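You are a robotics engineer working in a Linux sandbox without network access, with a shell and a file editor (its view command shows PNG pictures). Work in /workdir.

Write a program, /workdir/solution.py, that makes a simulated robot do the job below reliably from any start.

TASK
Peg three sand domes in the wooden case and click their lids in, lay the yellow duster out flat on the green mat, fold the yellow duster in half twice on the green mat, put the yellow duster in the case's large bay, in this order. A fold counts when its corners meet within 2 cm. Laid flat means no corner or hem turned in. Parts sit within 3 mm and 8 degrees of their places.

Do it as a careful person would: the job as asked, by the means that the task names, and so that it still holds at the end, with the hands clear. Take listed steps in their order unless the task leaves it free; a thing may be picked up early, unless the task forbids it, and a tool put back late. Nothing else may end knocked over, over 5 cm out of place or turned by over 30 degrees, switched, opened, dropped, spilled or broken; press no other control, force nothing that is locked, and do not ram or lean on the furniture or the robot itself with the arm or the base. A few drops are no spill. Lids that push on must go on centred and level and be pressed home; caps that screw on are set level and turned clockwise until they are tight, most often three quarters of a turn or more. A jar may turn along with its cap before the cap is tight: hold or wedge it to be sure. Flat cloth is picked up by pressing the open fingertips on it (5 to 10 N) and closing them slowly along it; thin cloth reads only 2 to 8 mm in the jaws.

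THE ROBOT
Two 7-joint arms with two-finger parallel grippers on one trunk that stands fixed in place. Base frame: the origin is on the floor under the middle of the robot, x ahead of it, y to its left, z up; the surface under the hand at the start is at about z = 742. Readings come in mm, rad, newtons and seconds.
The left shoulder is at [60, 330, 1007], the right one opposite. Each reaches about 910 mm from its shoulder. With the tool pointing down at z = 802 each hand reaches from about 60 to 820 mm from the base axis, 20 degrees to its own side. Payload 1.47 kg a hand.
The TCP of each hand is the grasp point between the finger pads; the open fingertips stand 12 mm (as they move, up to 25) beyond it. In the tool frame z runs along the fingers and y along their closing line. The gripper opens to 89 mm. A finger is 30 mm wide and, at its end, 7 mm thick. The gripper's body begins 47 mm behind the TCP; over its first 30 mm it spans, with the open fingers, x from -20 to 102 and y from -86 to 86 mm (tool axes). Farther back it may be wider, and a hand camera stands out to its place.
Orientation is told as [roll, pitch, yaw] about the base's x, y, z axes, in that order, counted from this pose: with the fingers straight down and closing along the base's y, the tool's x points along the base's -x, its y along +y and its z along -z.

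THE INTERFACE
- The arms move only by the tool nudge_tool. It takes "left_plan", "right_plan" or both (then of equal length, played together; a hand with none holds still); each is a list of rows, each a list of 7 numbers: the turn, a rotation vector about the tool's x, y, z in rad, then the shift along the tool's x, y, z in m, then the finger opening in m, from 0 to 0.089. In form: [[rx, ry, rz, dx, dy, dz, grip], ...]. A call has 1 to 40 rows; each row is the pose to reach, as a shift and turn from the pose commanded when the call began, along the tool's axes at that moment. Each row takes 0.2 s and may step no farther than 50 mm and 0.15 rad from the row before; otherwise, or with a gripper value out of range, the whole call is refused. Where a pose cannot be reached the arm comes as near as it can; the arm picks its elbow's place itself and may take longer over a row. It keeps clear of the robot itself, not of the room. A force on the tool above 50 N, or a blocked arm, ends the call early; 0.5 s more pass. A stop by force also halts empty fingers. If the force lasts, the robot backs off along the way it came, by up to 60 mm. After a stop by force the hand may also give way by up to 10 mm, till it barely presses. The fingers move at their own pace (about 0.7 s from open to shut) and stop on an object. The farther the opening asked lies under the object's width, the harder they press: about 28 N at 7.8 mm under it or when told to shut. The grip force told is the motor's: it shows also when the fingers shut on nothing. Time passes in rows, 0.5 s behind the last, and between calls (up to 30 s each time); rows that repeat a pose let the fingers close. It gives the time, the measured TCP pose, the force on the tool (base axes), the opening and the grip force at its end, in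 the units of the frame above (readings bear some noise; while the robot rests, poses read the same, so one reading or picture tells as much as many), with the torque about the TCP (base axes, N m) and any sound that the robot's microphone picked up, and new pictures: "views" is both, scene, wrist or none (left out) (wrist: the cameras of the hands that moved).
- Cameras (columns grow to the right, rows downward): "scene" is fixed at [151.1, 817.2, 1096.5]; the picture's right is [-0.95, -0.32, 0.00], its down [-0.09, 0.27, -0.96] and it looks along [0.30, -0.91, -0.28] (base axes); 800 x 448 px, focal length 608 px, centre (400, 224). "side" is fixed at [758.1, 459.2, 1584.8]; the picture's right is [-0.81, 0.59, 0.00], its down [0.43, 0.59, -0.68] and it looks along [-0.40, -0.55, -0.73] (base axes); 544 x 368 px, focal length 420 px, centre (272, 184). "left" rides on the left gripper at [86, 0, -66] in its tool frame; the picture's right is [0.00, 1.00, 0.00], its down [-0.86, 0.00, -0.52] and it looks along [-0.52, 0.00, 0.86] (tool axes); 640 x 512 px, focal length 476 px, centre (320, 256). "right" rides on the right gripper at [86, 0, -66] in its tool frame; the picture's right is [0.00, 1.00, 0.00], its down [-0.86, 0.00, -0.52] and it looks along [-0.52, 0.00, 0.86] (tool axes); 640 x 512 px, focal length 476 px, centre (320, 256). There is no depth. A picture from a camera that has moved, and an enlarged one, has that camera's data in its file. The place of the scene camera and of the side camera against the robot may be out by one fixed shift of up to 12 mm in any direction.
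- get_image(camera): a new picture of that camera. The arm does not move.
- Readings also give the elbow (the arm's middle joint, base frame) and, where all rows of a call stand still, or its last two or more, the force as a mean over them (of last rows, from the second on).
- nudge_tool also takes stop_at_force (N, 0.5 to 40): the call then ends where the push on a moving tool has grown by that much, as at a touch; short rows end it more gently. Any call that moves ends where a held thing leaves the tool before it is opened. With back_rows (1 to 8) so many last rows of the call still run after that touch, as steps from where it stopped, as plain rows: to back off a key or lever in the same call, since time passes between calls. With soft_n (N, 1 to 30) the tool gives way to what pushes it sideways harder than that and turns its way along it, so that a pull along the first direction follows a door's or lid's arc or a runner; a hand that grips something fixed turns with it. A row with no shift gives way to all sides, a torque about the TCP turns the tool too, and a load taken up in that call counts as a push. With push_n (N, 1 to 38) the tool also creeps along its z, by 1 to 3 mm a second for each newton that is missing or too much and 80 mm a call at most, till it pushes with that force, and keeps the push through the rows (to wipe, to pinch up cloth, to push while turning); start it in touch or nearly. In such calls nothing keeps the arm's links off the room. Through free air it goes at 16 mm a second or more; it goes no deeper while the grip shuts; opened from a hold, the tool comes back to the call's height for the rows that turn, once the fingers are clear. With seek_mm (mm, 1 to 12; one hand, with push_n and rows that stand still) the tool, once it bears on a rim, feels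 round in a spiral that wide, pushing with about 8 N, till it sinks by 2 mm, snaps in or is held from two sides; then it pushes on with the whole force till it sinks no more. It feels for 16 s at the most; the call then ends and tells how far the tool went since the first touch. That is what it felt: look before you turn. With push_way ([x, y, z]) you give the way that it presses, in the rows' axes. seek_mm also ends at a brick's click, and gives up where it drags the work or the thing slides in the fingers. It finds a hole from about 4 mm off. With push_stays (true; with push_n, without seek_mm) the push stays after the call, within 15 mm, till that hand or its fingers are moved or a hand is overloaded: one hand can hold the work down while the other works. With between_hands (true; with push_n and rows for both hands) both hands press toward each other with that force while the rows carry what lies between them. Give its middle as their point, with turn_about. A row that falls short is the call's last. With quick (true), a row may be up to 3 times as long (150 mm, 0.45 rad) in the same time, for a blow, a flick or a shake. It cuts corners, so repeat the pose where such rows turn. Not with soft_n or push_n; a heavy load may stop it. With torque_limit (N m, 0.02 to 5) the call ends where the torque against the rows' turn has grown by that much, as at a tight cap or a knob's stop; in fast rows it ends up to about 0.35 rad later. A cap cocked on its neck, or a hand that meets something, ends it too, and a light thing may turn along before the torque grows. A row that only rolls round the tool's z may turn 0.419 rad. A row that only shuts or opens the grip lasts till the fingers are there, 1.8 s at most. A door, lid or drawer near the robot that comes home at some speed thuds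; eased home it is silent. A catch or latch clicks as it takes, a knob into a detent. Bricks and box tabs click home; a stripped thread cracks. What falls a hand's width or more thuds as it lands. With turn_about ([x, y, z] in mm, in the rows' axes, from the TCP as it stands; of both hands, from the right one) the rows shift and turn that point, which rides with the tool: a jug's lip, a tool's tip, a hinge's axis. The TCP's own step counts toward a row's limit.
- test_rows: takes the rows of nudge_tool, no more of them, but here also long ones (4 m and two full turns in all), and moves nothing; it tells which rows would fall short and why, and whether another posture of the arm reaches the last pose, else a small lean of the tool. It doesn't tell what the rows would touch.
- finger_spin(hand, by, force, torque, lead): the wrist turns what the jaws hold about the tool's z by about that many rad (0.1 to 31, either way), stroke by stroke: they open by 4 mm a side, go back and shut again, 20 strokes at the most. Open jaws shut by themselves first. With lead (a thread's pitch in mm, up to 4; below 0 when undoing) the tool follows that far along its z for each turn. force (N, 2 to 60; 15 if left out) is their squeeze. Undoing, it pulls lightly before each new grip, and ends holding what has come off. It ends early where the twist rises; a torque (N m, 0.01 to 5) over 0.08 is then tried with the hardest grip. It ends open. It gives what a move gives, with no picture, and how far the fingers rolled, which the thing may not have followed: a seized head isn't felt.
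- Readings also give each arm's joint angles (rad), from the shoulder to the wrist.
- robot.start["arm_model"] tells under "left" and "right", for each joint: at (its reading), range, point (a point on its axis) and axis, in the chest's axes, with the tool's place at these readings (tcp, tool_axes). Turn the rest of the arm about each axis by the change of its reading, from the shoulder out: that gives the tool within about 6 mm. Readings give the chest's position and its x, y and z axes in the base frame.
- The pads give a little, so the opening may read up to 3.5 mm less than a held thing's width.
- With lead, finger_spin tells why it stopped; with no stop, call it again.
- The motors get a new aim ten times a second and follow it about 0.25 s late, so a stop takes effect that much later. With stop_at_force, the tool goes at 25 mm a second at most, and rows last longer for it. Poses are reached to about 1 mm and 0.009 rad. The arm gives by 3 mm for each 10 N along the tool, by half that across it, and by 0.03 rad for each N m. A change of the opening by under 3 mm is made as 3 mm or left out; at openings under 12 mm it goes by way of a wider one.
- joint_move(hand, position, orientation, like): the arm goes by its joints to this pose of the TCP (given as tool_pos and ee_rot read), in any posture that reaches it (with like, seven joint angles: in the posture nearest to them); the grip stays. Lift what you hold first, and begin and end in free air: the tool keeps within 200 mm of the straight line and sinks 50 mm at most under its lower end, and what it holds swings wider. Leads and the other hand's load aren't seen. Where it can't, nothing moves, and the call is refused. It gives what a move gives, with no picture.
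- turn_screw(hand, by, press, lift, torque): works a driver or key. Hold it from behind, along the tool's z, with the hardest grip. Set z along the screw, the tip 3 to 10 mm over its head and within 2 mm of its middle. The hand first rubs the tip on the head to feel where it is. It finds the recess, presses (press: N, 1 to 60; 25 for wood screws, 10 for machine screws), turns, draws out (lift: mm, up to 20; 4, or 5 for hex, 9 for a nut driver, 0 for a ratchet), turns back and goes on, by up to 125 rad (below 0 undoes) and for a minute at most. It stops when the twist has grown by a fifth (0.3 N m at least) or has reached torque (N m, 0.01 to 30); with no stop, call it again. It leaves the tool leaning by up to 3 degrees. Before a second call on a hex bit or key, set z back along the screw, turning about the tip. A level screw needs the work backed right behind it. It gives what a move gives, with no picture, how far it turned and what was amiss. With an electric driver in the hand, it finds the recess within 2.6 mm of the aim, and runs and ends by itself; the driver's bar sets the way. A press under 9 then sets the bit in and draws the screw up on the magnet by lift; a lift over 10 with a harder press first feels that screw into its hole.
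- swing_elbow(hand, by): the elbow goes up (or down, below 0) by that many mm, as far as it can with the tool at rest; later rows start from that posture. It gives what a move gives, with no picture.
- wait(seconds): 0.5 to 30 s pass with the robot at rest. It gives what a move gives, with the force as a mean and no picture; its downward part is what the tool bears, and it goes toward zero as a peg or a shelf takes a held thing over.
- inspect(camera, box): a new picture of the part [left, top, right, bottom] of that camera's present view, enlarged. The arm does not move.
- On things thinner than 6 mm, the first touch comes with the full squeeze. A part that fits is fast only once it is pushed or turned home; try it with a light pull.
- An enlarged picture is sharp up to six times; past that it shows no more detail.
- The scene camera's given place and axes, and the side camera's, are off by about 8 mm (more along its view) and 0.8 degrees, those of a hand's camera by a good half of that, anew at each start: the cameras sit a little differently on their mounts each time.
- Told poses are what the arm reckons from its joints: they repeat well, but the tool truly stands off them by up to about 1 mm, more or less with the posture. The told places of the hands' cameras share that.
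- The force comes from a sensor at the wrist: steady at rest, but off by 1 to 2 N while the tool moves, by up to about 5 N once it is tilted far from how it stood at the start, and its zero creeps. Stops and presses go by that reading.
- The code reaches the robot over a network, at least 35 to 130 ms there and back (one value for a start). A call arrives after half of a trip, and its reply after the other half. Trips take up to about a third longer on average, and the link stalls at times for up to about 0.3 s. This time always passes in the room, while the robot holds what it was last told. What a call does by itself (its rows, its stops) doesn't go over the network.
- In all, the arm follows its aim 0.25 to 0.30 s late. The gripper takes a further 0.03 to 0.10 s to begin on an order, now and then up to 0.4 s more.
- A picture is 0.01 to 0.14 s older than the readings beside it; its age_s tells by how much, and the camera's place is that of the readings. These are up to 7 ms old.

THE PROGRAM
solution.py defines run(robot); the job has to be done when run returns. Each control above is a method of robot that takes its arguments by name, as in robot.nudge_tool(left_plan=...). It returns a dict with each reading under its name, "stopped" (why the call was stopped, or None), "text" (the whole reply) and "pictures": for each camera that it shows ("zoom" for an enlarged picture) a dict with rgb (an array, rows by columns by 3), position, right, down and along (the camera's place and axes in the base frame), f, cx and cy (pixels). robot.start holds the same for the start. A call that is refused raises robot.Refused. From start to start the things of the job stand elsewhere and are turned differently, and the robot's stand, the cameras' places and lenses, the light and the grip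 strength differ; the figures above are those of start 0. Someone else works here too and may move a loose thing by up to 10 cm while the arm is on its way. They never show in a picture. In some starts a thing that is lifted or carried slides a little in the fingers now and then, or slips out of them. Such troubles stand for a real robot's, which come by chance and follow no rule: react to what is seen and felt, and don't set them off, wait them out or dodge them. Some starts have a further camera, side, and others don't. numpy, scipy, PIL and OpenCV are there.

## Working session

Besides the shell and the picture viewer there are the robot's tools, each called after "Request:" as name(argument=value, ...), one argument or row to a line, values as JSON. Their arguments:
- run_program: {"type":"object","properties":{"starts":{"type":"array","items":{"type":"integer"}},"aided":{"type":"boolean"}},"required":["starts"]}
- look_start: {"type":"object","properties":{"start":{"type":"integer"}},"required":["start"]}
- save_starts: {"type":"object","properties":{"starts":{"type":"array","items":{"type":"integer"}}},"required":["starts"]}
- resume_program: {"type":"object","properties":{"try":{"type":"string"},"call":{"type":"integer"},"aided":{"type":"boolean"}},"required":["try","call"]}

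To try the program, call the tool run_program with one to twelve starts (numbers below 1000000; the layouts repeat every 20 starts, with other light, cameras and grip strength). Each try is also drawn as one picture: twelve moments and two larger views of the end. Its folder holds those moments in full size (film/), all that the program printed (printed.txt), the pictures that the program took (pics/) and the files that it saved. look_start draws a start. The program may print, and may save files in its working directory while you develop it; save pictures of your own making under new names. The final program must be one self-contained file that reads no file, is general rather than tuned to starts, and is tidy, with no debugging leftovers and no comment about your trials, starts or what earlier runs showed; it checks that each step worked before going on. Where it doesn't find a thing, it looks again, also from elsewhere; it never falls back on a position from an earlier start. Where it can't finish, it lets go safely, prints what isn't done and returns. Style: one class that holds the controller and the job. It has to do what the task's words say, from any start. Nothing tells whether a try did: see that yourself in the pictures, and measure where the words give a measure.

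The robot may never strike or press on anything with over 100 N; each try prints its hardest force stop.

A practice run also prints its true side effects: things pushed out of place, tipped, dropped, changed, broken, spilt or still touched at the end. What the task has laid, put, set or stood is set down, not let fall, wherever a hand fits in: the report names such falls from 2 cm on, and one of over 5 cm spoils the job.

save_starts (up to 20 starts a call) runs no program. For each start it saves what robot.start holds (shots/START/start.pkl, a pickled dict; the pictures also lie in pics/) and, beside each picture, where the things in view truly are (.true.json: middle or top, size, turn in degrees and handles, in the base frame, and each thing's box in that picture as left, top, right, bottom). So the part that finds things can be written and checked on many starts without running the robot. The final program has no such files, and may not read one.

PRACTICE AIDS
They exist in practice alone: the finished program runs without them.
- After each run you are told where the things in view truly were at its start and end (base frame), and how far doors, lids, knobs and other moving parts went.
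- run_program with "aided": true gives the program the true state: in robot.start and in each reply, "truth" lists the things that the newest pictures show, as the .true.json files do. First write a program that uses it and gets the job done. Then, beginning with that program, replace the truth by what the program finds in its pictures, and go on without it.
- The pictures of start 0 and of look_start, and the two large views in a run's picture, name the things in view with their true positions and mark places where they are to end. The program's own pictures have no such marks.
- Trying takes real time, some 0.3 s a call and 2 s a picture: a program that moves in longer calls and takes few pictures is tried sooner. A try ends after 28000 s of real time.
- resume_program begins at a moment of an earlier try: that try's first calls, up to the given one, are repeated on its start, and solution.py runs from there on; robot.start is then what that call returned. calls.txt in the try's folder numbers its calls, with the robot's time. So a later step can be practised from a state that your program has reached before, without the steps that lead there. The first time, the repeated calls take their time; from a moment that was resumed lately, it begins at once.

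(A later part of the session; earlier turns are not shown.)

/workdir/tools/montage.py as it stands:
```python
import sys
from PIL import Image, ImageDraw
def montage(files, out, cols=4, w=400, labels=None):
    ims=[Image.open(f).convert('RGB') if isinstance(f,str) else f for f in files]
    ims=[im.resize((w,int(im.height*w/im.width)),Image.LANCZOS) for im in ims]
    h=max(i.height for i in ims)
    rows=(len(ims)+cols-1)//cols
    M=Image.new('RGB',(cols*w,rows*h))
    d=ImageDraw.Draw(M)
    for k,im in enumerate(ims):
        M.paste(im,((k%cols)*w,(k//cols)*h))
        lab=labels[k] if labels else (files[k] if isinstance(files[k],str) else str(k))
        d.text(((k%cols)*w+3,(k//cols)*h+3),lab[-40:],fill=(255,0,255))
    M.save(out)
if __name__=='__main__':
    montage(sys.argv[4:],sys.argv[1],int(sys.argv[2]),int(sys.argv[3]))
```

View /workdir/tmp/a.png

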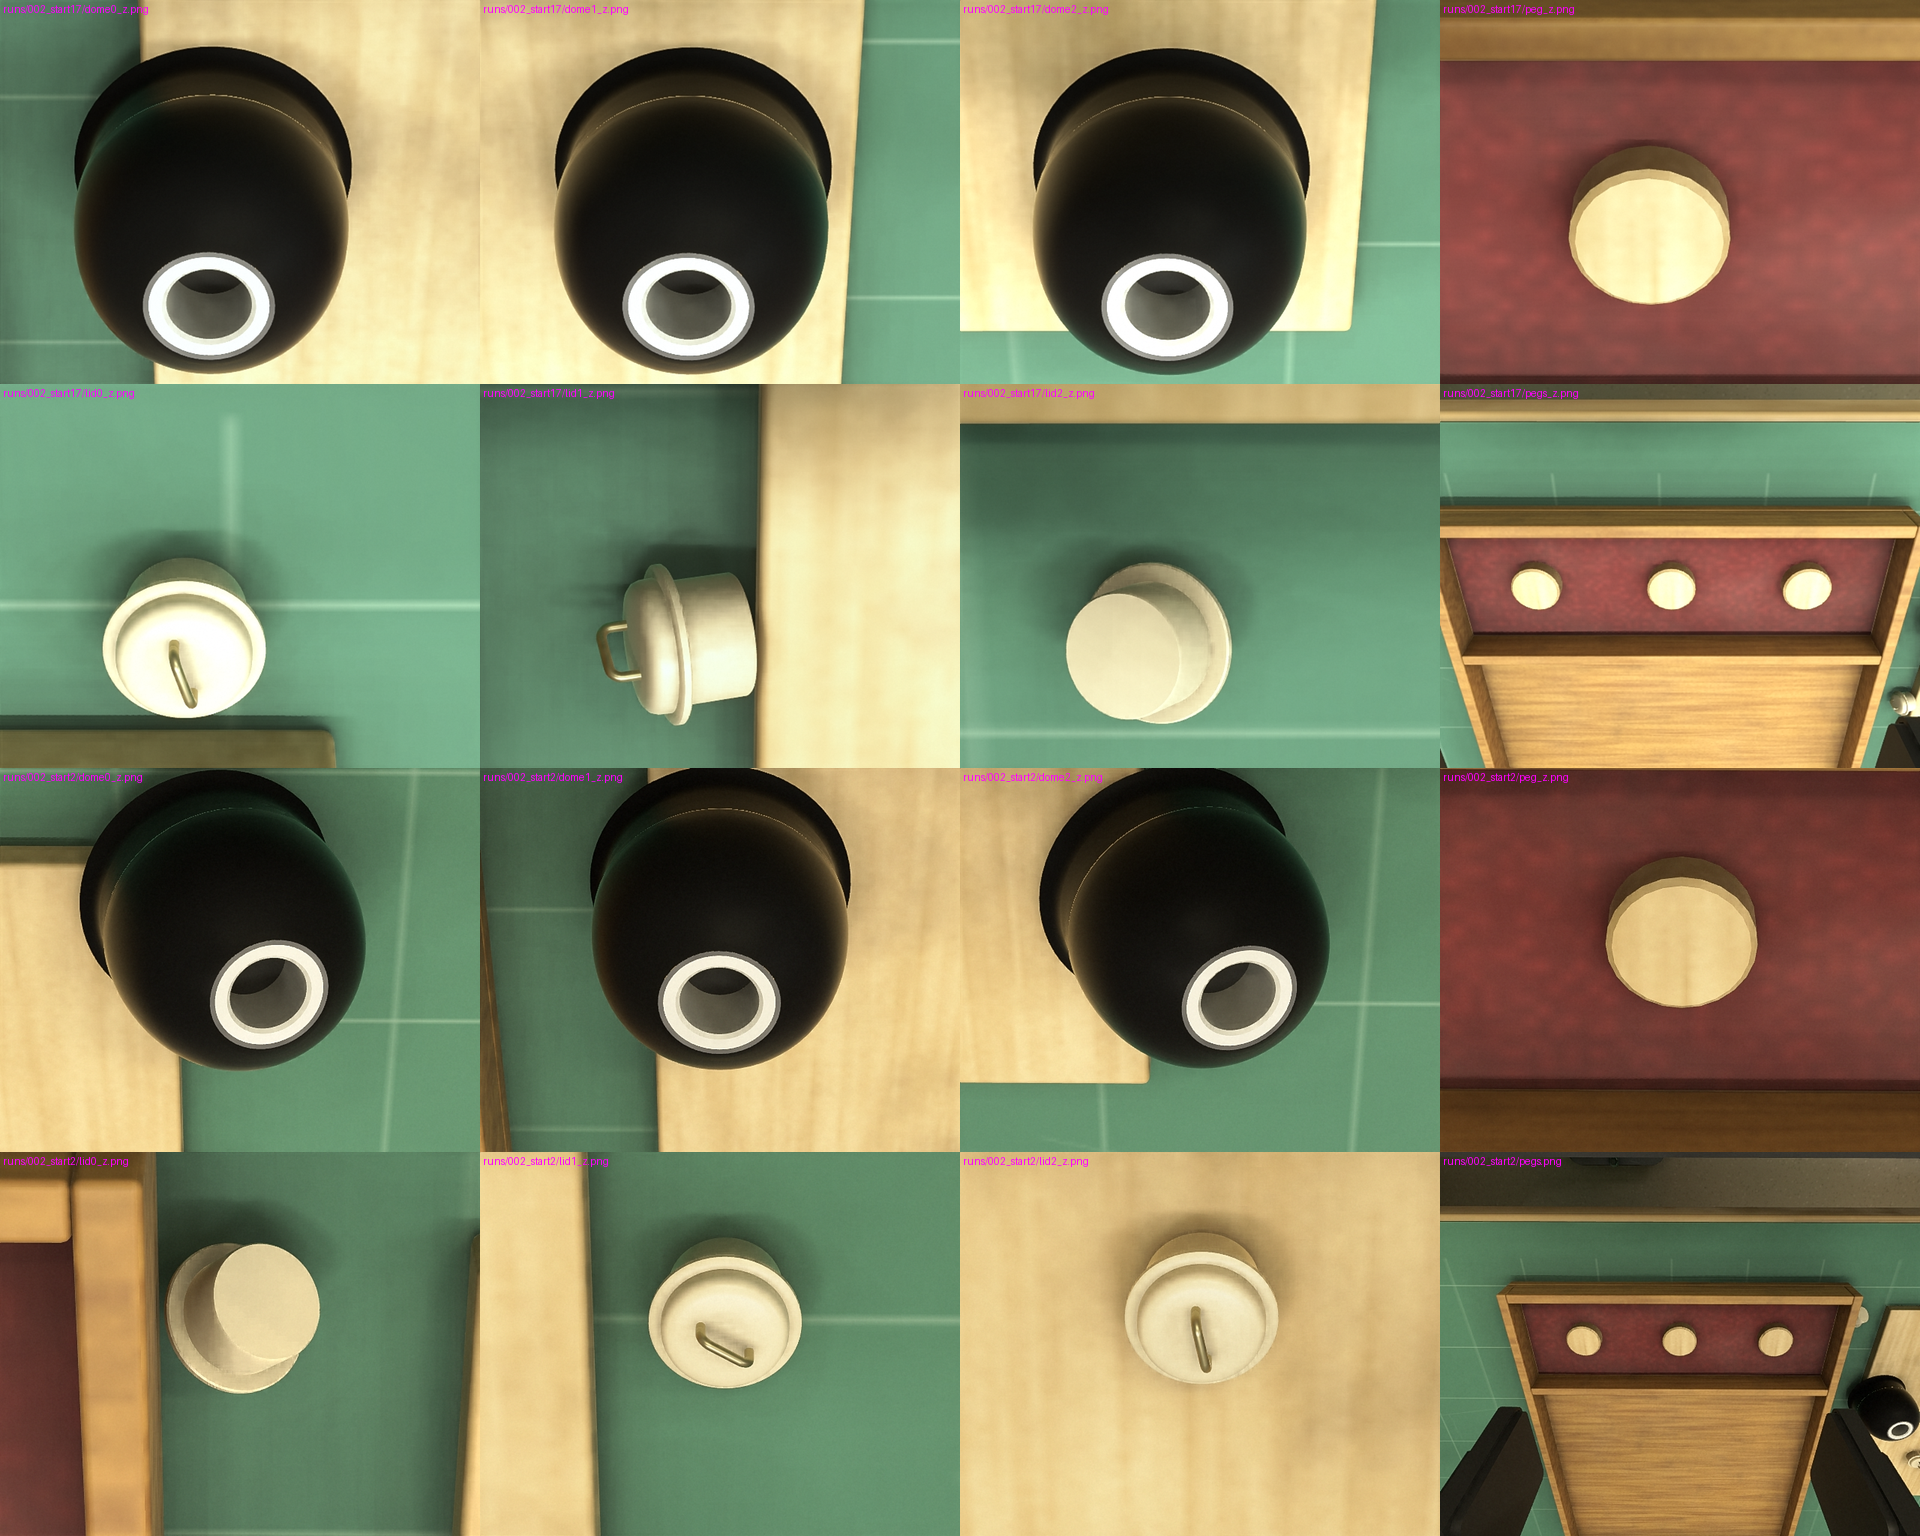

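```bash
cd /workdir && cat > base.py <<'EOF'
import numpy as np, cv2, json, time
from scipy.spatial.transform import Rotation as Rot
from PIL import Image

DOWN = np.diag([-1.0, 1.0, -1.0])
HANDS = ('left', 'right')

def rotm(rpy):
    return Rot.from_euler('xyz', rpy).as_matrix() @ DOWN

def rpy_of(R):
    return Rot.from_matrix(R @ DOWN.T).as_euler('xyz')

def down(yaw, tilt=0.0, roll=0.0):
    return Rot.from_euler('ZYX', [yaw, tilt, roll]).as_matrix() @ DOWN

class Base:
    def __init__(self, robot):
        self.r = robot
        self.last = robot.start
        self.p = {}; self.R = {}; self.g = {}
        for h in HANDS:
            self.sync(h)
            self.g[h] = min(89.0, self.last[h + '_width'])
            if self.last[h + '_finger_force'] > 5: self.g[h] = 0.0
        self.n = 0
    def pos(self, h): return np.array(self.last[h + '_tool_pos'], float)
    def sync(self, h):
        self.p[h] = self.pos(h)
        self.R[h] = rotm(self.last[h + '_ee_rot'])
    def play(self, ways, step=45.0, turn=0.14, hold=0, gstep=100, **kw):
        """ways: hand -> list of (p, R, g); None keeps the value."""
        n = len(next(iter(ways.values())))
        cur = {h: (self.p[h], self.R[h], self.g[h]) for h in ways}
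        poses = {h: [] for h in ways}
        for i in range(n):
            k = 1; nxt = {}
            for h in ways:
                p, R, g = [c if w is None else w for c, w in zip(cur[h], ways[h][i])]
                p = np.array(p, float)
                rv = Rot.from_matrix(cur[h][1].T @ R).as_rotvec()
                nxt[h] = (p, R, g, rv)
                k = max(k, int(np.ceil(max(np.linalg.norm(p - cur[h][0]) / step, np.linalg.norm(rv) / turn, abs(g - cur[h][2]) / gstep) - 1e-6)))
            for h in ways:
                p, R, g, rv = nxt[h]; p0, R0, g0 = cur[h]
                for j in range(1, k + 1):
                    s = j / k
                    poses[h].append((p0 + (p - p0) * s, R0 @ Rot.from_rotvec(rv * s).as_matrix(), g if gstep >= 100 else g0 + (g - g0) * s))
                cur[h] = (p, R, g)
        for h in ways: poses[h] += [poses[h][-1]] * hold
        total = len(poses[h])
        for a in range(0, total, 40):
            args = {}
            for h in ways:
                p0, R0 = self.p[h], self.R[h]
                args[h + '_plan'] = [[float(x) for x in (*Rot.from_matrix(R0.T @ R).as_rotvec(), *(R0.T @ (p - p0) / 1000), g / 1000)] for p, R, g in poses[h][a:a + 40]]
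            self.last = self.r.nudge_tool(**args, **kw)
            for h in ways:
                self.p[h], self.R[h], self.g[h] = poses[h][a:a + 40][-1]
                err = np.linalg.norm(self.p[h] - self.pos(h))
                ang = np.linalg.norm(Rot.from_matrix(self.R[h].T @ rotm(self.last[h + '_ee_rot'])).as_rotvec())
                if self.last['stopped'] or 'push_n' in kw or err > 2.5 or ang > 0.02:
                    if not self.last['stopped'] and 'push_n' not in kw: print('short', h, round(err,1), round(ang,3), self.last['text'][:300].replace('\n',' | '))
                    self.sync(h)
            if self.last['stopped']:
                print('stopped:', self.last['stopped'])
                break
        return self.last
    def move(self, h, p=None, R=None, g=None, **kw):
        return self.play({h: [(p, R, g)]}, **kw)
    def by(self, h, d, R=None, g=None, **kw):
        return self.play({h: [(self.p[h] + np.array(d, float), R, g)]}, **kw)
    def save(self, pic, name):
        Image.fromarray(np.asarray(pic['rgb'])).save(name + '.png')
        json.dump({k: np.asarray(v).tolist() for k, v in pic.items() if k != 'rgb'}, open(name + '.json', 'w'))
    def snap(self, cam, name=None):
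        r = self.r.get_image(camera=cam)
        if 'truth' in r: self.truth = r['truth']
        pic = r['pictures'][cam]
        if name:
            self.n += 1
            self.save(pic, 'p%02d_%s_%s' % (self.n, name, cam))
        return pic
    def duster(self):
        return [t for t in self.truth if t['name'] == 'yellow duster'][0]
    def say(self, h, tag=''):
        L = self.last
        print(tag, 't', L['t'], h, L[h + '_tool_pos'], L[h + '_ee_rot'], 'F', L[h + '_wrist_force'], 'w', L[h + '_width'], 'ff', L[h + '_finger_force'], L['stopped'], [l for l in L['text'].split('\n') if not l.startswith(('left', 'right', 'chest', 't:', 'truth'))])

def project(pic, P):
    d = np.asarray(P, float) - pic['position']
    z = d @ pic['along']
    return np.stack([pic['cx'] + pic['f'] * (d @ pic['right']) / z, pic['cy'] + pic['f'] * (d @ pic['down']) / z], -1)
EOF
cat > exp2.py <<'EOF'
def run(robot):
    b = Base(robot); b.truth = robot.start['truth']
    t0=time.time()
    d = b.duster(); print(d)
    h='right'
    c = np.array(d['own_corners'][3]); m = np.array(d['centre'])
    # overhead view
    Rv = down(0, 0.545)
    b.move(h, m + Rv@np.array([-86,0,66.]) + [0,0,330], Rv); b.say(h,'view')
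    b.snap(h,'heap')
    z=robot.inspect(camera=h, box=[120,96,520,416]); b.save(z['pictures']['zoom'],'zoom_heap')
    u = (m-c)[:2]; u/=np.linalg.norm(u)
    P = c[:2]+u*25
    yaw = np.arctan2(-u[1],-u[0])
    b.move(h,[P[0],P[1],800],down(yaw),40); b.say(h,'above')
    b.snap(h,'above')
    b.move(h,[P[0],P[1],755],stop_at_force=4); b.say(h,'touch')
    b.move(h,g=0,gstep=5,hold=2,push_n=7); b.say(h,'pinch')
    b.snap(h,'pinch')
    b.by(h,[0,0,60],step=20); b.say(h,'lift')
    b.snap(h,'lift'); print(b.duster())
    b.move(h,[m[0],m[1],1230],step=40,hold=3); b.say(h,'up')
    b.snap('scene','up'); print(b.duster())
    b.snap(h,'up')
    b.move('left',[m[0],m[1]+350,1000],down(np.pi/2,0.9)); b.say('left')
    b.snap('left','hang'); print(b.duster())
    print('real',time.time()-t0)
EOF
cat base.py exp2.py > solution.py
```

```text
(no output)
```

Request:
run_program(
  starts=[0],
  aided=true,
)

```text
start 0: the program ran to its end; ended at 19 s after 15 calls; force stops 0; side effects: duster is still touched; picture: runs/003_start0/film.png
truly, at the start (base frame, mm): collared sand dome middle [306.0, 269.0, 768.0], turned -93.0 degrees; collared sand dome middle [374.0, 266.0, 768.0], turned -93.0 degrees; collared sand dome middle [450.0, 255.0, 768.0], turned -39.0 degrees; cast lid middle [303.0, 211.0, 756.0], turned -93.0 degrees; cast lid middle [246.0, 292.0, 748.0], turned -35.0 degrees; cast lid middle [448.0, 198.0, 756.0], turned -23.0 degrees; yellow duster middle [467.0, -279.0, 761.0], its own corners [[425.0, -302.0, 743.0], [341.0, -322.0, 744.0], [506.0, -220.0, 775.0], [587.0, -269.0, 743.0]], 21% lying open; green mat top [591.0, 10.0, 742.0], turned -90.0 degrees; case's large bay top [427.0, 50.0, 748.0], turned -90.0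 degrees; wooden case middle [390.0, 50.0, 754.0], turned -90.0 degrees; dome board middle [372.0, 242.0, 746.0], turned -93.0 degrees
truly, at the end (base frame, mm): collared sand dome middle [306.0, 269.0, 768.0], turned -93.0 degrees; collared sand dome middle [374.0, 266.0, 768.0], turned -93.0 degrees; collared sand dome middle [450.0, 255.0, 768.0], turned -39.0 degrees; cast lid middle [303.0, 211.0, 756.0], turned -93.0 degrees; cast lid middle [246.0, 292.0, 748.0], turned -35.0 degrees; cast lid middle [448.0, 198.0, 756.0], turned -23.0 degrees; yellow duster middle [456.0, -281.0, 1012.0], its own corners [[475.0, -219.0, 819.0], [420.0, -332.0, 889.0], [479.0, -232.0, 1172.0], [504.0, -256.0, 995.0]], 11% lying open; green mat top [591.0, 10.0, 742.0], turned -90.0 degrees; case's large bay top [427.0, 50.0, 748.0], turned -90.0 degrees; wooden case middle [390.0, 50.0, 754.0], turned -90.0 degrees; dome board middle [372.0, 242.0, 746.0], turned -93.0 degrees
, -279.5, 990.2] [-0.005, 0.548, -0.005] F [-0.1, 0.3, -0.1] w 88.8 ff 0.2 None []
above t 4.1 right [562.0, -271.3, 800.3] [-0.005, 0.0, 0.084] F [0.1, 0.3, 0.0] w 39.6 ff 0.0 None []
stopped: stopped in row 1 (right hand): the force on the tool changed by as much as was asked; the commanded pose now lies on the row's line, as far along as the tool got
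touch t 6.2 right [562.1, -270.7, 777.7] [-0.002, 0.0, 0.084] F [-0.1, 0.1, 0.4] w 39.6 ff 0.0 stopped in row 1 (right hand): the force on the tool changed by as much as was asked; the commanded pose now lies on the row's line, as far along as the tool got ["stopped in row 1 (right hand): the force on the tool changed by as much as was asked; the commanded pose now lies on the row's line, as far along as the tool got"]
pinch t 10.0 right [563.7, -271.1, 771.5] [0.0, -0.003, 0.084] F [0.8, -0.3, 7.3] w 8.1 ff 24.0 None []
short right 4.8 0.003 t: 11.5 | left_tool_pos: [510.7, 104.0, 1014.9] | left_ee_rot: [0.0, 0.0, 0.0] | left_wrist_force: [-0.2, 0.0, -0.5] | left_wrist_torque: [0.0, -0.03, 0.0] | left_width: 88.8 | left_finger_force: 0.0 | left_joint angles: [0.087, 0.098, 0.396, 1.794, -0.04, 1.257, -2.648] | left_elbow: [134.9, 303.0, 1294.1] | right_t
lift t 11.5 right [561.7, -271.7, 827.2] [0.0, 0.0, 0.085] F [0.2, 0.1, 0.0] w 2.3 ff 8.3 None []
{'name': 'yellow duster', 'centre': [470.0, -277.0, 760.0], 'corners': [[341.0, -322.0, 744.0], [355.0, -348.0, 755.0], [575.0, -314.0, 758.0], [597.0, -242.0, 750.0]], 'top_z': 810.0, 'own_corners': [[425.0, -302.0, 743.0], [341.0, -322.0, 744.0], [547.0, -224.0, 762.0], [585.0, -265.0, 743.0]], 'lies_open': 0.21}
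up t 15.2 right [467.3, -278.3, 1230.9] [0.0, 0.0, 0.085] F [-0.2, -0.1, -0.2] w 2.3 ff 8.2 None []
{'name': 'yellow duster', 'centre': [455.0, -280.0, 1012.0], 'corners': [[415.0, -222.0, 858.0], [428.0, -340.0, 890.0], [467.0, -357.0, 897.0], [504.0, -242.0, 865.0]], 'top_z': 1214.0, 'own_corners': [[466.0, -216.0, 819.0], [419.0, -329.0, 889.0], [479.0, -233.0, 1169.0], [502.0, -258.0, 994.0]], 'lies_open': 0.11}
 t 19.0 left [467.0, 71.9, 999.7] [0.002, 0.899, 1.573] F [-0.2, 0.6, -0.1] w 88.8 ff 0.1 None []
{'name': 'yellow duster', 'centre': [456.0, -281.0, 1012.0], 'corners': [[420.0, -332.0, 889.0], [470.0, -353.0, 897.0], [508.0, -252.0, 864.0], [432.0, -213.0, 850.0]], 'top_z': 1214.0, 'own_corners': [[475.0, -219.0, 819.0], [420.0, -332.0, 889.0], [479.0, -232.0, 1172.0], [504.0, -256.0, 995.0]], 'lies_open': 0.11}
real 94.22502589225769
```

```bash
cd /workdir; d=$(ls -d runs/* | tail -1); cat $d/printed.txt; python3 tools/montage.py tmp/a.png 3 640 $d/p0*.png $d/zoom_heap.png
```

```text
{'name': 'yellow duster', 'centre': [467.0, -279.0, 761.0], 'corners': [[341.0, -322.0, 744.0], [355.0, -348.0, 754.0], [587.0, -304.0, 747.0], [597.0, -257.0, 743.0]], 'top_z': 803.0, 'own_corners': [[425.0, -302.0, 743.0], [341.0, -322.0, 744.0], [506.0, -220.0, 775.0], [587.0, -269.0, 743.0]], 'lies_open': 0.21}
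view t 1.6 right [506.8, -279.5, 990.2] [-0.005, 0.548, -0.005] F [-0.1, 0.3, -0.1] w 88.8 ff 0.2 None []
above t 4.1 right [562.0, -271.3, 800.3] [-0.005, 0.0, 0.084] F [0.1, 0.3, 0.0] w 39.6 ff 0.0 None []
stopped: stopped in row 1 (right hand): the force on the tool changed by as much as was asked; the commanded pose now lies on the row's line, as far along as the tool got
touch t 6.2 right [562.1, -270.7, 777.7] [-0.002, 0.0, 0.084] F [-0.1, 0.1, 0.4] w 39.6 ff 0.0 stopped in row 1 (right hand): the force on the tool changed by as much as was asked; the commanded pose now lies on the row's line, as far along as the tool got ["stopped in row 1 (right hand): the force on the tool changed by as much as was asked; the commanded pose now lies on the row's line, as far along as the tool got"]
pinch t 10.0 right [563.7, -271.1, 771.5] [0.0, -0.003, 0.084] F [0.8, -0.3, 7.3] w 8.1 ff 24.0 None []
short right 4.8 0.003 t: 11.5 | left_tool_pos: [510.7, 104.0, 1014.9] | left_ee_rot: [0.0, 0.0, 0.0] | left_wrist_force: [-0.2, 0.0, -0.5] | left_wrist_torque: [0.0, -0.03, 0.0] | left_width: 88.8 | left_finger_force: 0.0 | left_joint angles: [0.087, 0.098, 0.396, 1.794, -0.04, 1.257, -2.648] | left_elbow: [134.9, 303.0, 1294.1] | right_t
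lift t 11.5 right [561.7, -271.7, 827.2] [0.0, 0.0, 0.085] F [0.2, 0.1, 0.0] w 2.3 ff 8.3 None []
{'name': 'yellow duster', 'centre': [470.0, -277.0, 760.0], 'corners': [[341.0, -322.0, 744.0], [355.0, -348.0, 755.0], [575.0, -314.0, 758.0], [597.0, -242.0, 750.0]], 'top_z': 810.0, 'own_corners': [[425.0, -302.0, 743.0], [341.0, -322.0, 744.0], [547.0, -224.0, 762.0], [585.0, -265.0, 743.0]], 'lies_open': 0.21}
up t 15.2 right [467.3, -278.3, 1230.9] [0.0, 0.0, 0.085] F [-0.2, -0.1, -0.2] w 2.3 ff 8.2 None []
{'name': 'yellow duster', 'centre': [455.0, -280.0, 1012.0], 'corners': [[415.0, -222.0, 858.0], [428.0, -340.0, 890.0], [467.0, -357.0, 897.0], [504.0, -242.0, 865.0]], 'top_z': 1214.0, 'own_corners': [[466.0, -216.0, 819.0], [419.0, -329.0, 889.0], [479.0, -233.0, 1169.0], [502.0, -258.0, 994.0]], 'lies_open': 0.11}
 t 19.0 left [467.0, 71.9, 999.7] [0.002, 0.899, 1.573] F [-0.2, 0.6, -0.1] w 88.8 ff 0.1 None []
{'name': 'yellow duster', 'centre': [456.0, -281.0, 1012.0], 'corners': [[420.0, -332.0, 889.0], [470.0, -353.0, 897.0], [508.0, -252.0, 864.0], [432.0, -213.0, 850.0]], 'top_z': 1214.0, 'own_corners': [[475.0, -219.0, 819.0], [420.0, -332.0, 889.0], [479.0, -232.0, 1172.0], [504.0, -256.0, 995.0]], 'lies_open': 0.11}
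real 94.22502589225769
```

View /workdir/tmp/a.png

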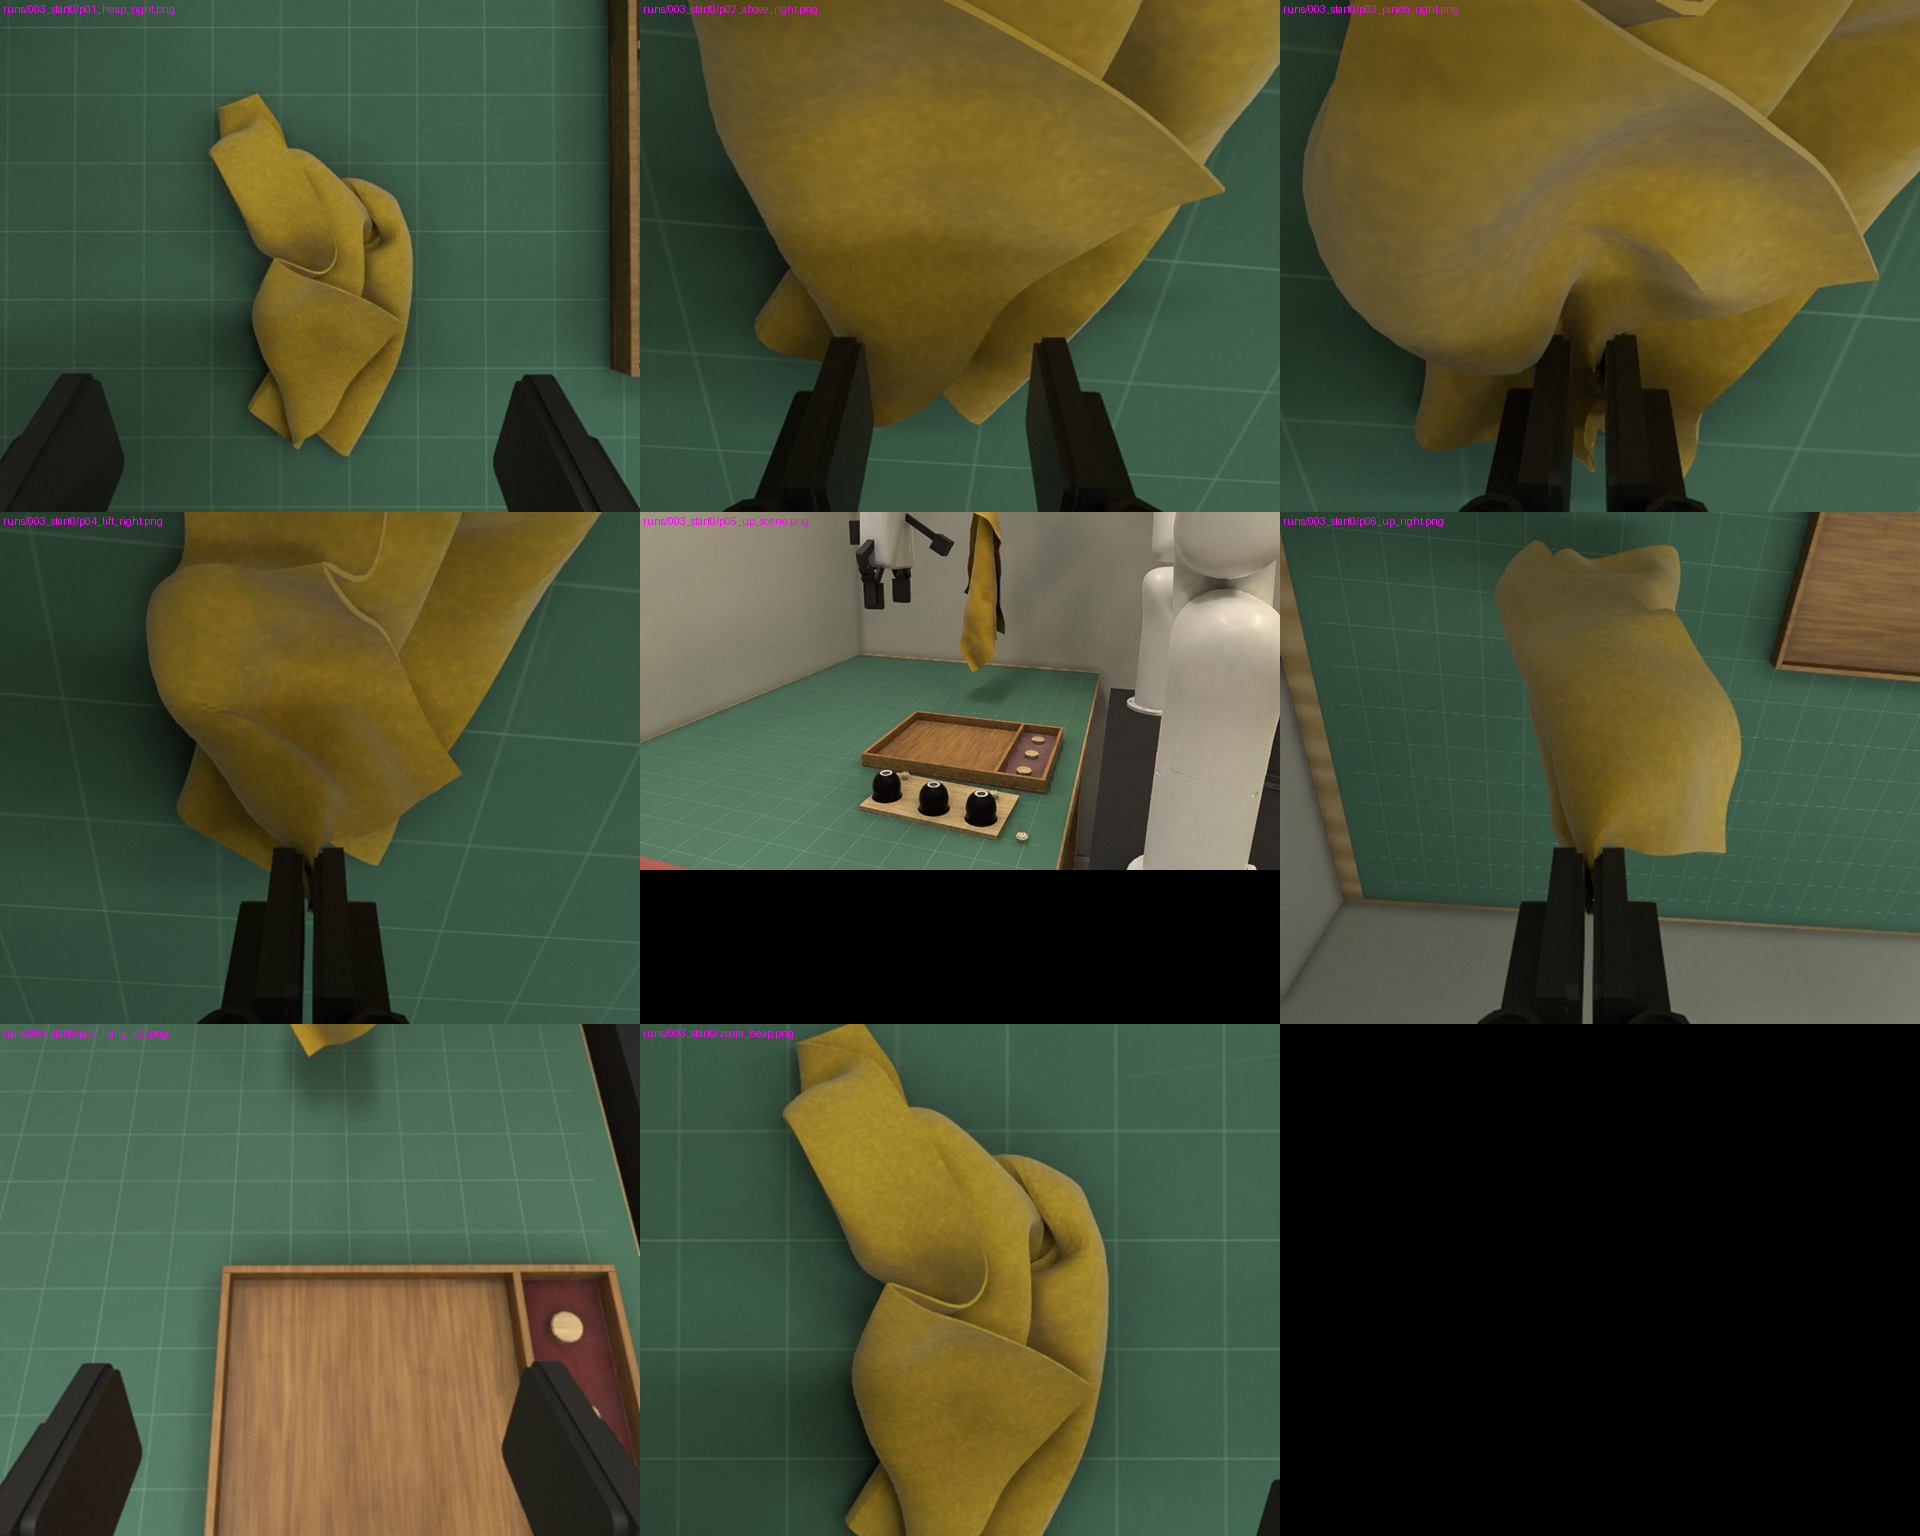

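```bash
cd /workdir && python3 -c "import numba" ; python3 -c "import matplotlib"; python3 -c "import skimage"; python3 -c "import cv2,scipy,numpy;print(cv2.__version__,scipy.__version__,numpy.__version__)"; which gcc g++ cc
cat > base.py <<'EOF'
import numpy as np, cv2, json, time
from scipy.spatial.transform import Rotation as Rot
from PIL import Image

DOWN = np.diag([-1.0, 1.0, -1.0])
HANDS = ('left', 'right')
SH = {'left': np.array([60., 330, 1007]), 'right': np.array([60., -330, 1007])}
TABLE = 742.0
CAM = np.array([86., 0, -66]); CAMTILT = 0.544

def rotm(rpy):
    return Rot.from_euler('xyz', rpy).as_matrix() @ DOWN
def unit(v):
    v = np.asarray(v, float); return v / np.linalg.norm(v)
def wrap(a): return (a + np.pi) % (2 * np.pi) - np.pi
def head(a): return np.array([np.cos(a), np.sin(a)])
def orient(o):
    """o = (yaw, lean x, lean y): the fingers point towards (lean x, lean y) by its length in rad."""
    return Rot.from_rotvec([o[2], -o[1], 0]).as_matrix() @ Rot.from_rotvec([0, 0, o[0]]).as_matrix() @ DOWN
def unorient(R, near):
    z = R[:, 2]; a = np.arccos(np.clip(-z[2], -1, 1)); n = np.hypot(z[0], z[1])
    l = z[:2] * (a / n if n > 1e-9 else 1.0)
    Q = Rot.from_rotvec([l[1], -l[0], 0]).as_matrix().T @ R
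    yaw = np.arctan2(-Q[1, 0], -Q[0, 0])
    return np.array([near + wrap(yaw - near), l[0], l[1]])
def project(pic, P):
    d = np.asarray(P, float) - pic['position']
    z = d @ pic['along']
    return np.stack([pic['cx'] + pic['f'] * (d @ pic['right']) / z, pic['cy'] + pic['f'] * (d @ pic['down']) / z], -1)
def rays(pic, uv):
    uv = np.asarray(uv, float)
    return pic['along'] + ((uv[..., :1] - pic['cx']) * pic['right'] + (uv[..., 1:] - pic['cy']) * pic['down']) / pic['f']
def on_plane(pic, uv, z):
    d = rays(pic, uv)
    return pic['position'] + d * (z - pic['position'][2]) / d[..., 2:]
def yellow(rgb):
    hsv = cv2.cvtColor(cv2.GaussianBlur(np.asarray(rgb), (0, 0), 0.8), cv2.COLOR_RGB2HSV)
    return ((hsv[..., 0] >= 17) & (hsv[..., 0] <= 40) & (hsv[..., 1] > 110) & (hsv[..., 2] > 25)).astype(np.uint8)

class Base:
    def __init__(self, robot):
        self.r = robot
        self.last = robot.start
        self.truth = robot.start.get('truth')
        self.p = {}; self.o = {}; self.g = {}
        for h in HANDS:
            self.o[h] = np.array([self.mid_yaw(h, self.pos(h)) + self.last[h + '_joint angles'][6] * (1 if h == 'left' else -1), 0, 0])
            self.sync(h)
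            self.g[h] = min(89.0, self.last[h + '_width'])
            if self.last[h + '_finger_force'] > 3: self.g[h] = 0.0
        self.n = 0; self.t0 = time.time(); self.verbose = True
    def mid_yaw(self, h, p):
        d = np.asarray(p)[:2] - SH[h][:2]
        return np.arctan2(d[1], d[0]) + (np.pi if h == 'left' else -np.pi)
    def best_yaw(self, h, p, yaw, period=np.pi):
        m = self.mid_yaw(h, p)
        return m + (yaw - m + period / 2) % period - period / 2
    def stretch_of(self, h, p, o):
        z = orient(o)[:, 2]
        w = np.asarray(p) - 247 * z - SH[h]
        a = w @ z
        return np.hypot(a, np.linalg.norm(w - a * z) - 76)
    def lean(self, h, p, yaw, along=None, limit=615):
        d = unit(np.asarray(p)[:2] - SH[h][:2])
        if along is not None: d = along * np.sign(along @ d)
        for a in np.arange(0, 1.3, 0.03):
            o = np.array([yaw, *(a * d)])
            if self.stretch_of(h, p, o) < limit: break
        return o
    def pos(self, h): return np.array(self.last[h + '_tool_pos'], float)
    def sync(self, h):
        self.p[h] = self.pos(h)
        self.o[h] = unorient(rotm(self.last[h + '_ee_rot']), self.o[h][0])
    def play(self, ways, step=45.0, turn=0.14, hold=0, gstep=100, **kw):
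        if kw.get('quick'): step, turn = 100.0, 0.35
        n = len(next(iter(ways.values())))
        cur = {h: (self.p[h], self.o[h], self.g[h]) for h in ways}
        poses = {h: [] for h in ways}
        for i in range(n):
            k = 1; nxt = {}
            for h in ways:
                p, o, g = [c if w is None else np.array(w, float) for c, w in zip(cur[h], ways[h][i])]
                nxt[h] = (p, o, g); do = o - cur[h][1]
                ang = 8 * max(np.linalg.norm(Rot.from_matrix(orient(cur[h][1] + do * j / 8).T @ orient(cur[h][1] + do * (j + 1) / 8)).as_rotvec()) for j in range(8))
                k = max(k, int(np.ceil(max(np.linalg.norm(p - cur[h][0]) / step, ang / turn, abs(g - cur[h][2]) / gstep) - 1e-6)))
            for h in ways:
                (p, o, g), (p0, o0, g0) = nxt[h], cur[h]
                for j in range(1, k + 1):
                    s = j / k
                    poses[h].append((p0 + (p - p0) * s, o0 + (o - o0) * s, float(g if gstep >= 100 else g0 + (g - g0) * s)))
                cur[h] = nxt[h]
        for h in ways: poses[h] += [poses[h][-1]] * hold
        total = len(poses[h])
        for a in range(0, total, 40):
            args = {}
            for h in ways:
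                p0, R0 = self.p[h], orient(self.o[h])
                args[h + '_plan'] = [[float(x) for x in (*Rot.from_matrix(R0.T @ orient(o)).as_rotvec(), *(R0.T @ (p - p0) / 1000), g / 1000)] for p, o, g in poses[h][a:a + 40]]
            t0, s0 = time.time(), self.last['t']
            self.last = self.r.nudge_tool(**args, **kw)
            if self.verbose: print('   [call real %.1f sim %.1f]' % (time.time() - t0, self.last['t'] - s0))
            for h in ways:
                self.p[h], self.o[h], self.g[h] = poses[h][a:a + 40][-1]
                err = np.linalg.norm(self.p[h] - self.pos(h))
                ang = np.linalg.norm(Rot.from_matrix(orient(self.o[h]).T @ rotm(self.last[h + '_ee_rot'])).as_rotvec())
                if self.last['stopped'] or 'push_n' in kw or err > 2.0 or ang > 0.02:
                    if not self.last['stopped'] and 'push_n' not in kw: print('short', h, round(err,1), round(ang,3), self.notes())
                    self.sync(h)
            if self.last['stopped']:
                break
        return self.last
    def notes(self):
        return [l[:200] for l in self.last['text'].split('\n') if not l.startswith(('left_', 'right_', 'chest', 't:', 'truth'))]
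    def move(self, h, p=None, o=None, g=None, **kw):
        return self.play({h: [(p, o, g)]}, **kw)
    def by(self, h, d, o=None, g=None, **kw):
        return self.play({h: [(self.p[h] + np.array(d, float), o, g)]}, **kw)
    def save(self, pic, name):
        Image.fromarray(np.asarray(pic['rgb'])).save(name + '.png')
        d = {k: np.asarray(v).tolist() for k, v in pic.items() if k != 'rgb'}; d['truth'] = self.truth
        json.dump(d, open(name + '.json', 'w'))
    def snap(self, cam, name=None):
        t0 = time.time()
        r = self.r.get_image(camera=cam)
        if self.verbose: print('   [pic real %.1f]' % (time.time() - t0))
        if 'truth' in r: self.truth = r['truth']
        pic = r['pictures'][cam]
        if name:
            self.n += 1
            self.save(pic, 'p%02d_%s_%s' % (self.n, name, cam))
        return pic
    def thing(self, name):
        return [t for t in self.truth if t['name'] == name][0]
    def corners(self):
        d = self.thing('yellow duster'); print('  corners', d['own_corners'], d['lies_open'], d['top_z'])
        return np.array(d['own_corners'])
    def say(self, h, tag=''):
        L = self.last
        print(tag, 't', L['t'], h, L[h + '_tool_pos'], np.round(self.o[h], 2), 'F', L[h + '_wrist_force'], 'w', L[h + '_width'], 'ff', L[h + '_finger_force'], 'j', np.round(L[h + '_joint angles'], 1), self.notes())
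    def view_pose(self, h, xy, height, yaw=None):
        if yaw is None: yaw = self.mid_yaw(h, xy)
        o = np.array([yaw, *(-CAMTILT * head(yaw))])
        return np.array([xy[0], xy[1], TABLE + height]) - orient(o) @ CAM, o
    def outline(self, pic, z=745):
        m = yellow(pic['rgb'])
        cs, _ = cv2.findContours(m, cv2.RETR_EXTERNAL, cv2.CHAIN_APPROX_NONE)
        c = max(cs, key=cv2.contourArea)[:, 0]
        return on_plane(pic, c, z)[:, :2]
    def tip(self, g):
        return np.interp(g, [0, 20, 40, 60, 75, 89], [25, 24.7, 23.3, 20, 16.5, 12])
    def pinch(self, h, xy, ridge, top=10, g=36, force=7):
        yaw = self.best_yaw(h, xy, ridge)
        o = self.lean(h, [*xy, 770], yaw, head(yaw), 630)
        z = orient(o)[:, 2]; a = np.hypot(o[1], o[2])
        low = self.tip(g) * np.cos(a) + 15 * np.sin(a)
        P = np.array([xy[0], xy[1], TABLE + low]) - np.array([z[0], z[1], 0]) * 10
        self.play({h: [(P + [0, 0, top + 50], o, g)]}, quick=True)
        self.move(h, P + [0, 0, 8], step=30)
        self.move(h, push_n=force, hold=3); self.say(h, 'press')
        self.move(h, g=0, gstep=5, hold=2, push_n=force); self.say(h, 'pinch')
        self.by(h, [0, 0, 25], step=10); self.say(h, 'lifted')
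EOF
cat > exp3.py <<'EOF'
def run(robot):
    b = Base(robot)
    case = np.array(b.thing('wooden case')['centre'])
    m = np.array(b.thing('yellow duster')['centre'])
    yl = case[1] - 140; xn = case[0] - 175
    xm = xn + 170
    R, L = 'right', 'left'
    # left hand to a watching pose
    pl, ol = b.view_pose(L, [xm, yl + 130], 450)
    b.play({R: [([m[0], m[1], 950], [b.mid_yaw(R, m), 0, 0], 36)], L: [(pl, ol, 89)]}, quick=True)
    b.say(R); b.say(L)
    b.pinch(R, m[:2], 0.0, top=60, g=30, force=5)
    top = np.array([xm, yl - 60, 1230])
    b.play({R: [([m[0], m[1], 1100], None, None), (top, [-np.pi,0,0], None)]}, hold=3); b.say(R, 'up')
    b.snap('scene', 'hang'); c = b.corners()
    H = top[2] - 25 - c[:, 2].min(); print('H', H)
    z0 = TABLE + 25 + H
    b.play({R: [([xm, yl - 10, z0 + 10], None, None), ([xm, yl - 30 - H * 0.95, TABLE + 70], None, None)]}, step=30); b.say(R, 'laid')
    pl, ol = b.view_pose(L, [xm, yl - 40], 400)
    b.move(L, pl, ol)
    pic = b.snap(L, 'trail'); c = b.corners()
    A = c[np.argmax(c[:, 1])][:2]
    u = unit(b.p[R][:2] - A)
    b.pinch(L, A + u * 25, np.arctan2(u[1], u[0]))
    b.snap(L, 'heldA')
    # lift both
    xs = xn + 40
    d = np.linalg.norm(b.p[L][:2] - b.p[R][:2]) - 40
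    yc = yl - 30 - d / 2
    pL, pR = np.array([xm, yl - 30, 1120]), np.array([xm, yl - 30 - d, 1120])
    oL = b.lean(L, pL, b.o[L][0])
    b.play({L: [(pL, oL, None)], R: [(pR, None, None)]}); b.say(L, 'both up'); b.say(R)
    b.play({L: [(pL + [0, 70, 0], None, None)], R: [(pR - [0, 70, 0], None, None)]}, stop_at_force=2.5); b.say(L, 'stretched'); b.say(R)
    d = np.linalg.norm(b.p[L] - b.p[R]) - 8; print('span', d)
    b.snap('scene', 'hang2'); c = b.corners()
    H = 1120 - 25 - c[:, 2].min(); print('H', H)
    way = {L: [], R: []}
    for x, z in ((xs, TABLE + 35 + H), (xs + H + 30, TABLE + 32)):
        pL = np.array([x, yl - 20, z]); way[L].append((pL, b.lean(L, pL, b.o[L][0]), None))
        way[R].append((pL - [0, d, 0], None, None))
    b.play(way, step=30); b.say(L, 'laid2'); b.say(R)
    b.play({L: [(None, None, 40)], R: [(None, None, 40)]})
    pr, orr = b.view_pose(R, [xm, yl - 200], 520, -np.pi)
    pl, ol = b.view_pose(L, [xm, yl + 250], 450)
    b.play({L: [(b.p[L] + [0, 0, 80], None, None), (pl, ol, 89)], R: [(b.p[R] + [0, 0, 80], None, None), (pr, orr, 89)]}, quick=True, hold=1)
    b.snap(R, 'top2'); b.corners()
    print('real', time.time() - b.t0)
EOF
cat base.py exp3.py > solution.py
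```

```text
4.12.0 1.16.1 2.3.5
Traceback (most recent call last):
  File "<string>", line 1, in <module>
    import numba
ModuleNotFoundError: No module named 'numba'
Traceback (most recent call last):
  File "<string>", line 1, in <module>
    import matplotlib
ModuleNotFoundError: No module named 'matplotlib'
Traceback (most recent call last):
  File "<string>", line 1, in <module>
    import skimage
ModuleNotFoundError: No module named 'skimage'
which: no gcc in (/usr/local/sbin:/usr/local/bin:/usr/sbin:/usr/bin:/sbin:/bin)
which: no g++ in (/usr/local/sbin:/usr/local/bin:/usr/sbin:/usr/bin:/sbin:/bin)
which: no cc in (/usr/local/sbin:/usr/local/bin:/usr/sbin:/usr/bin:/sbin:/bin)
```

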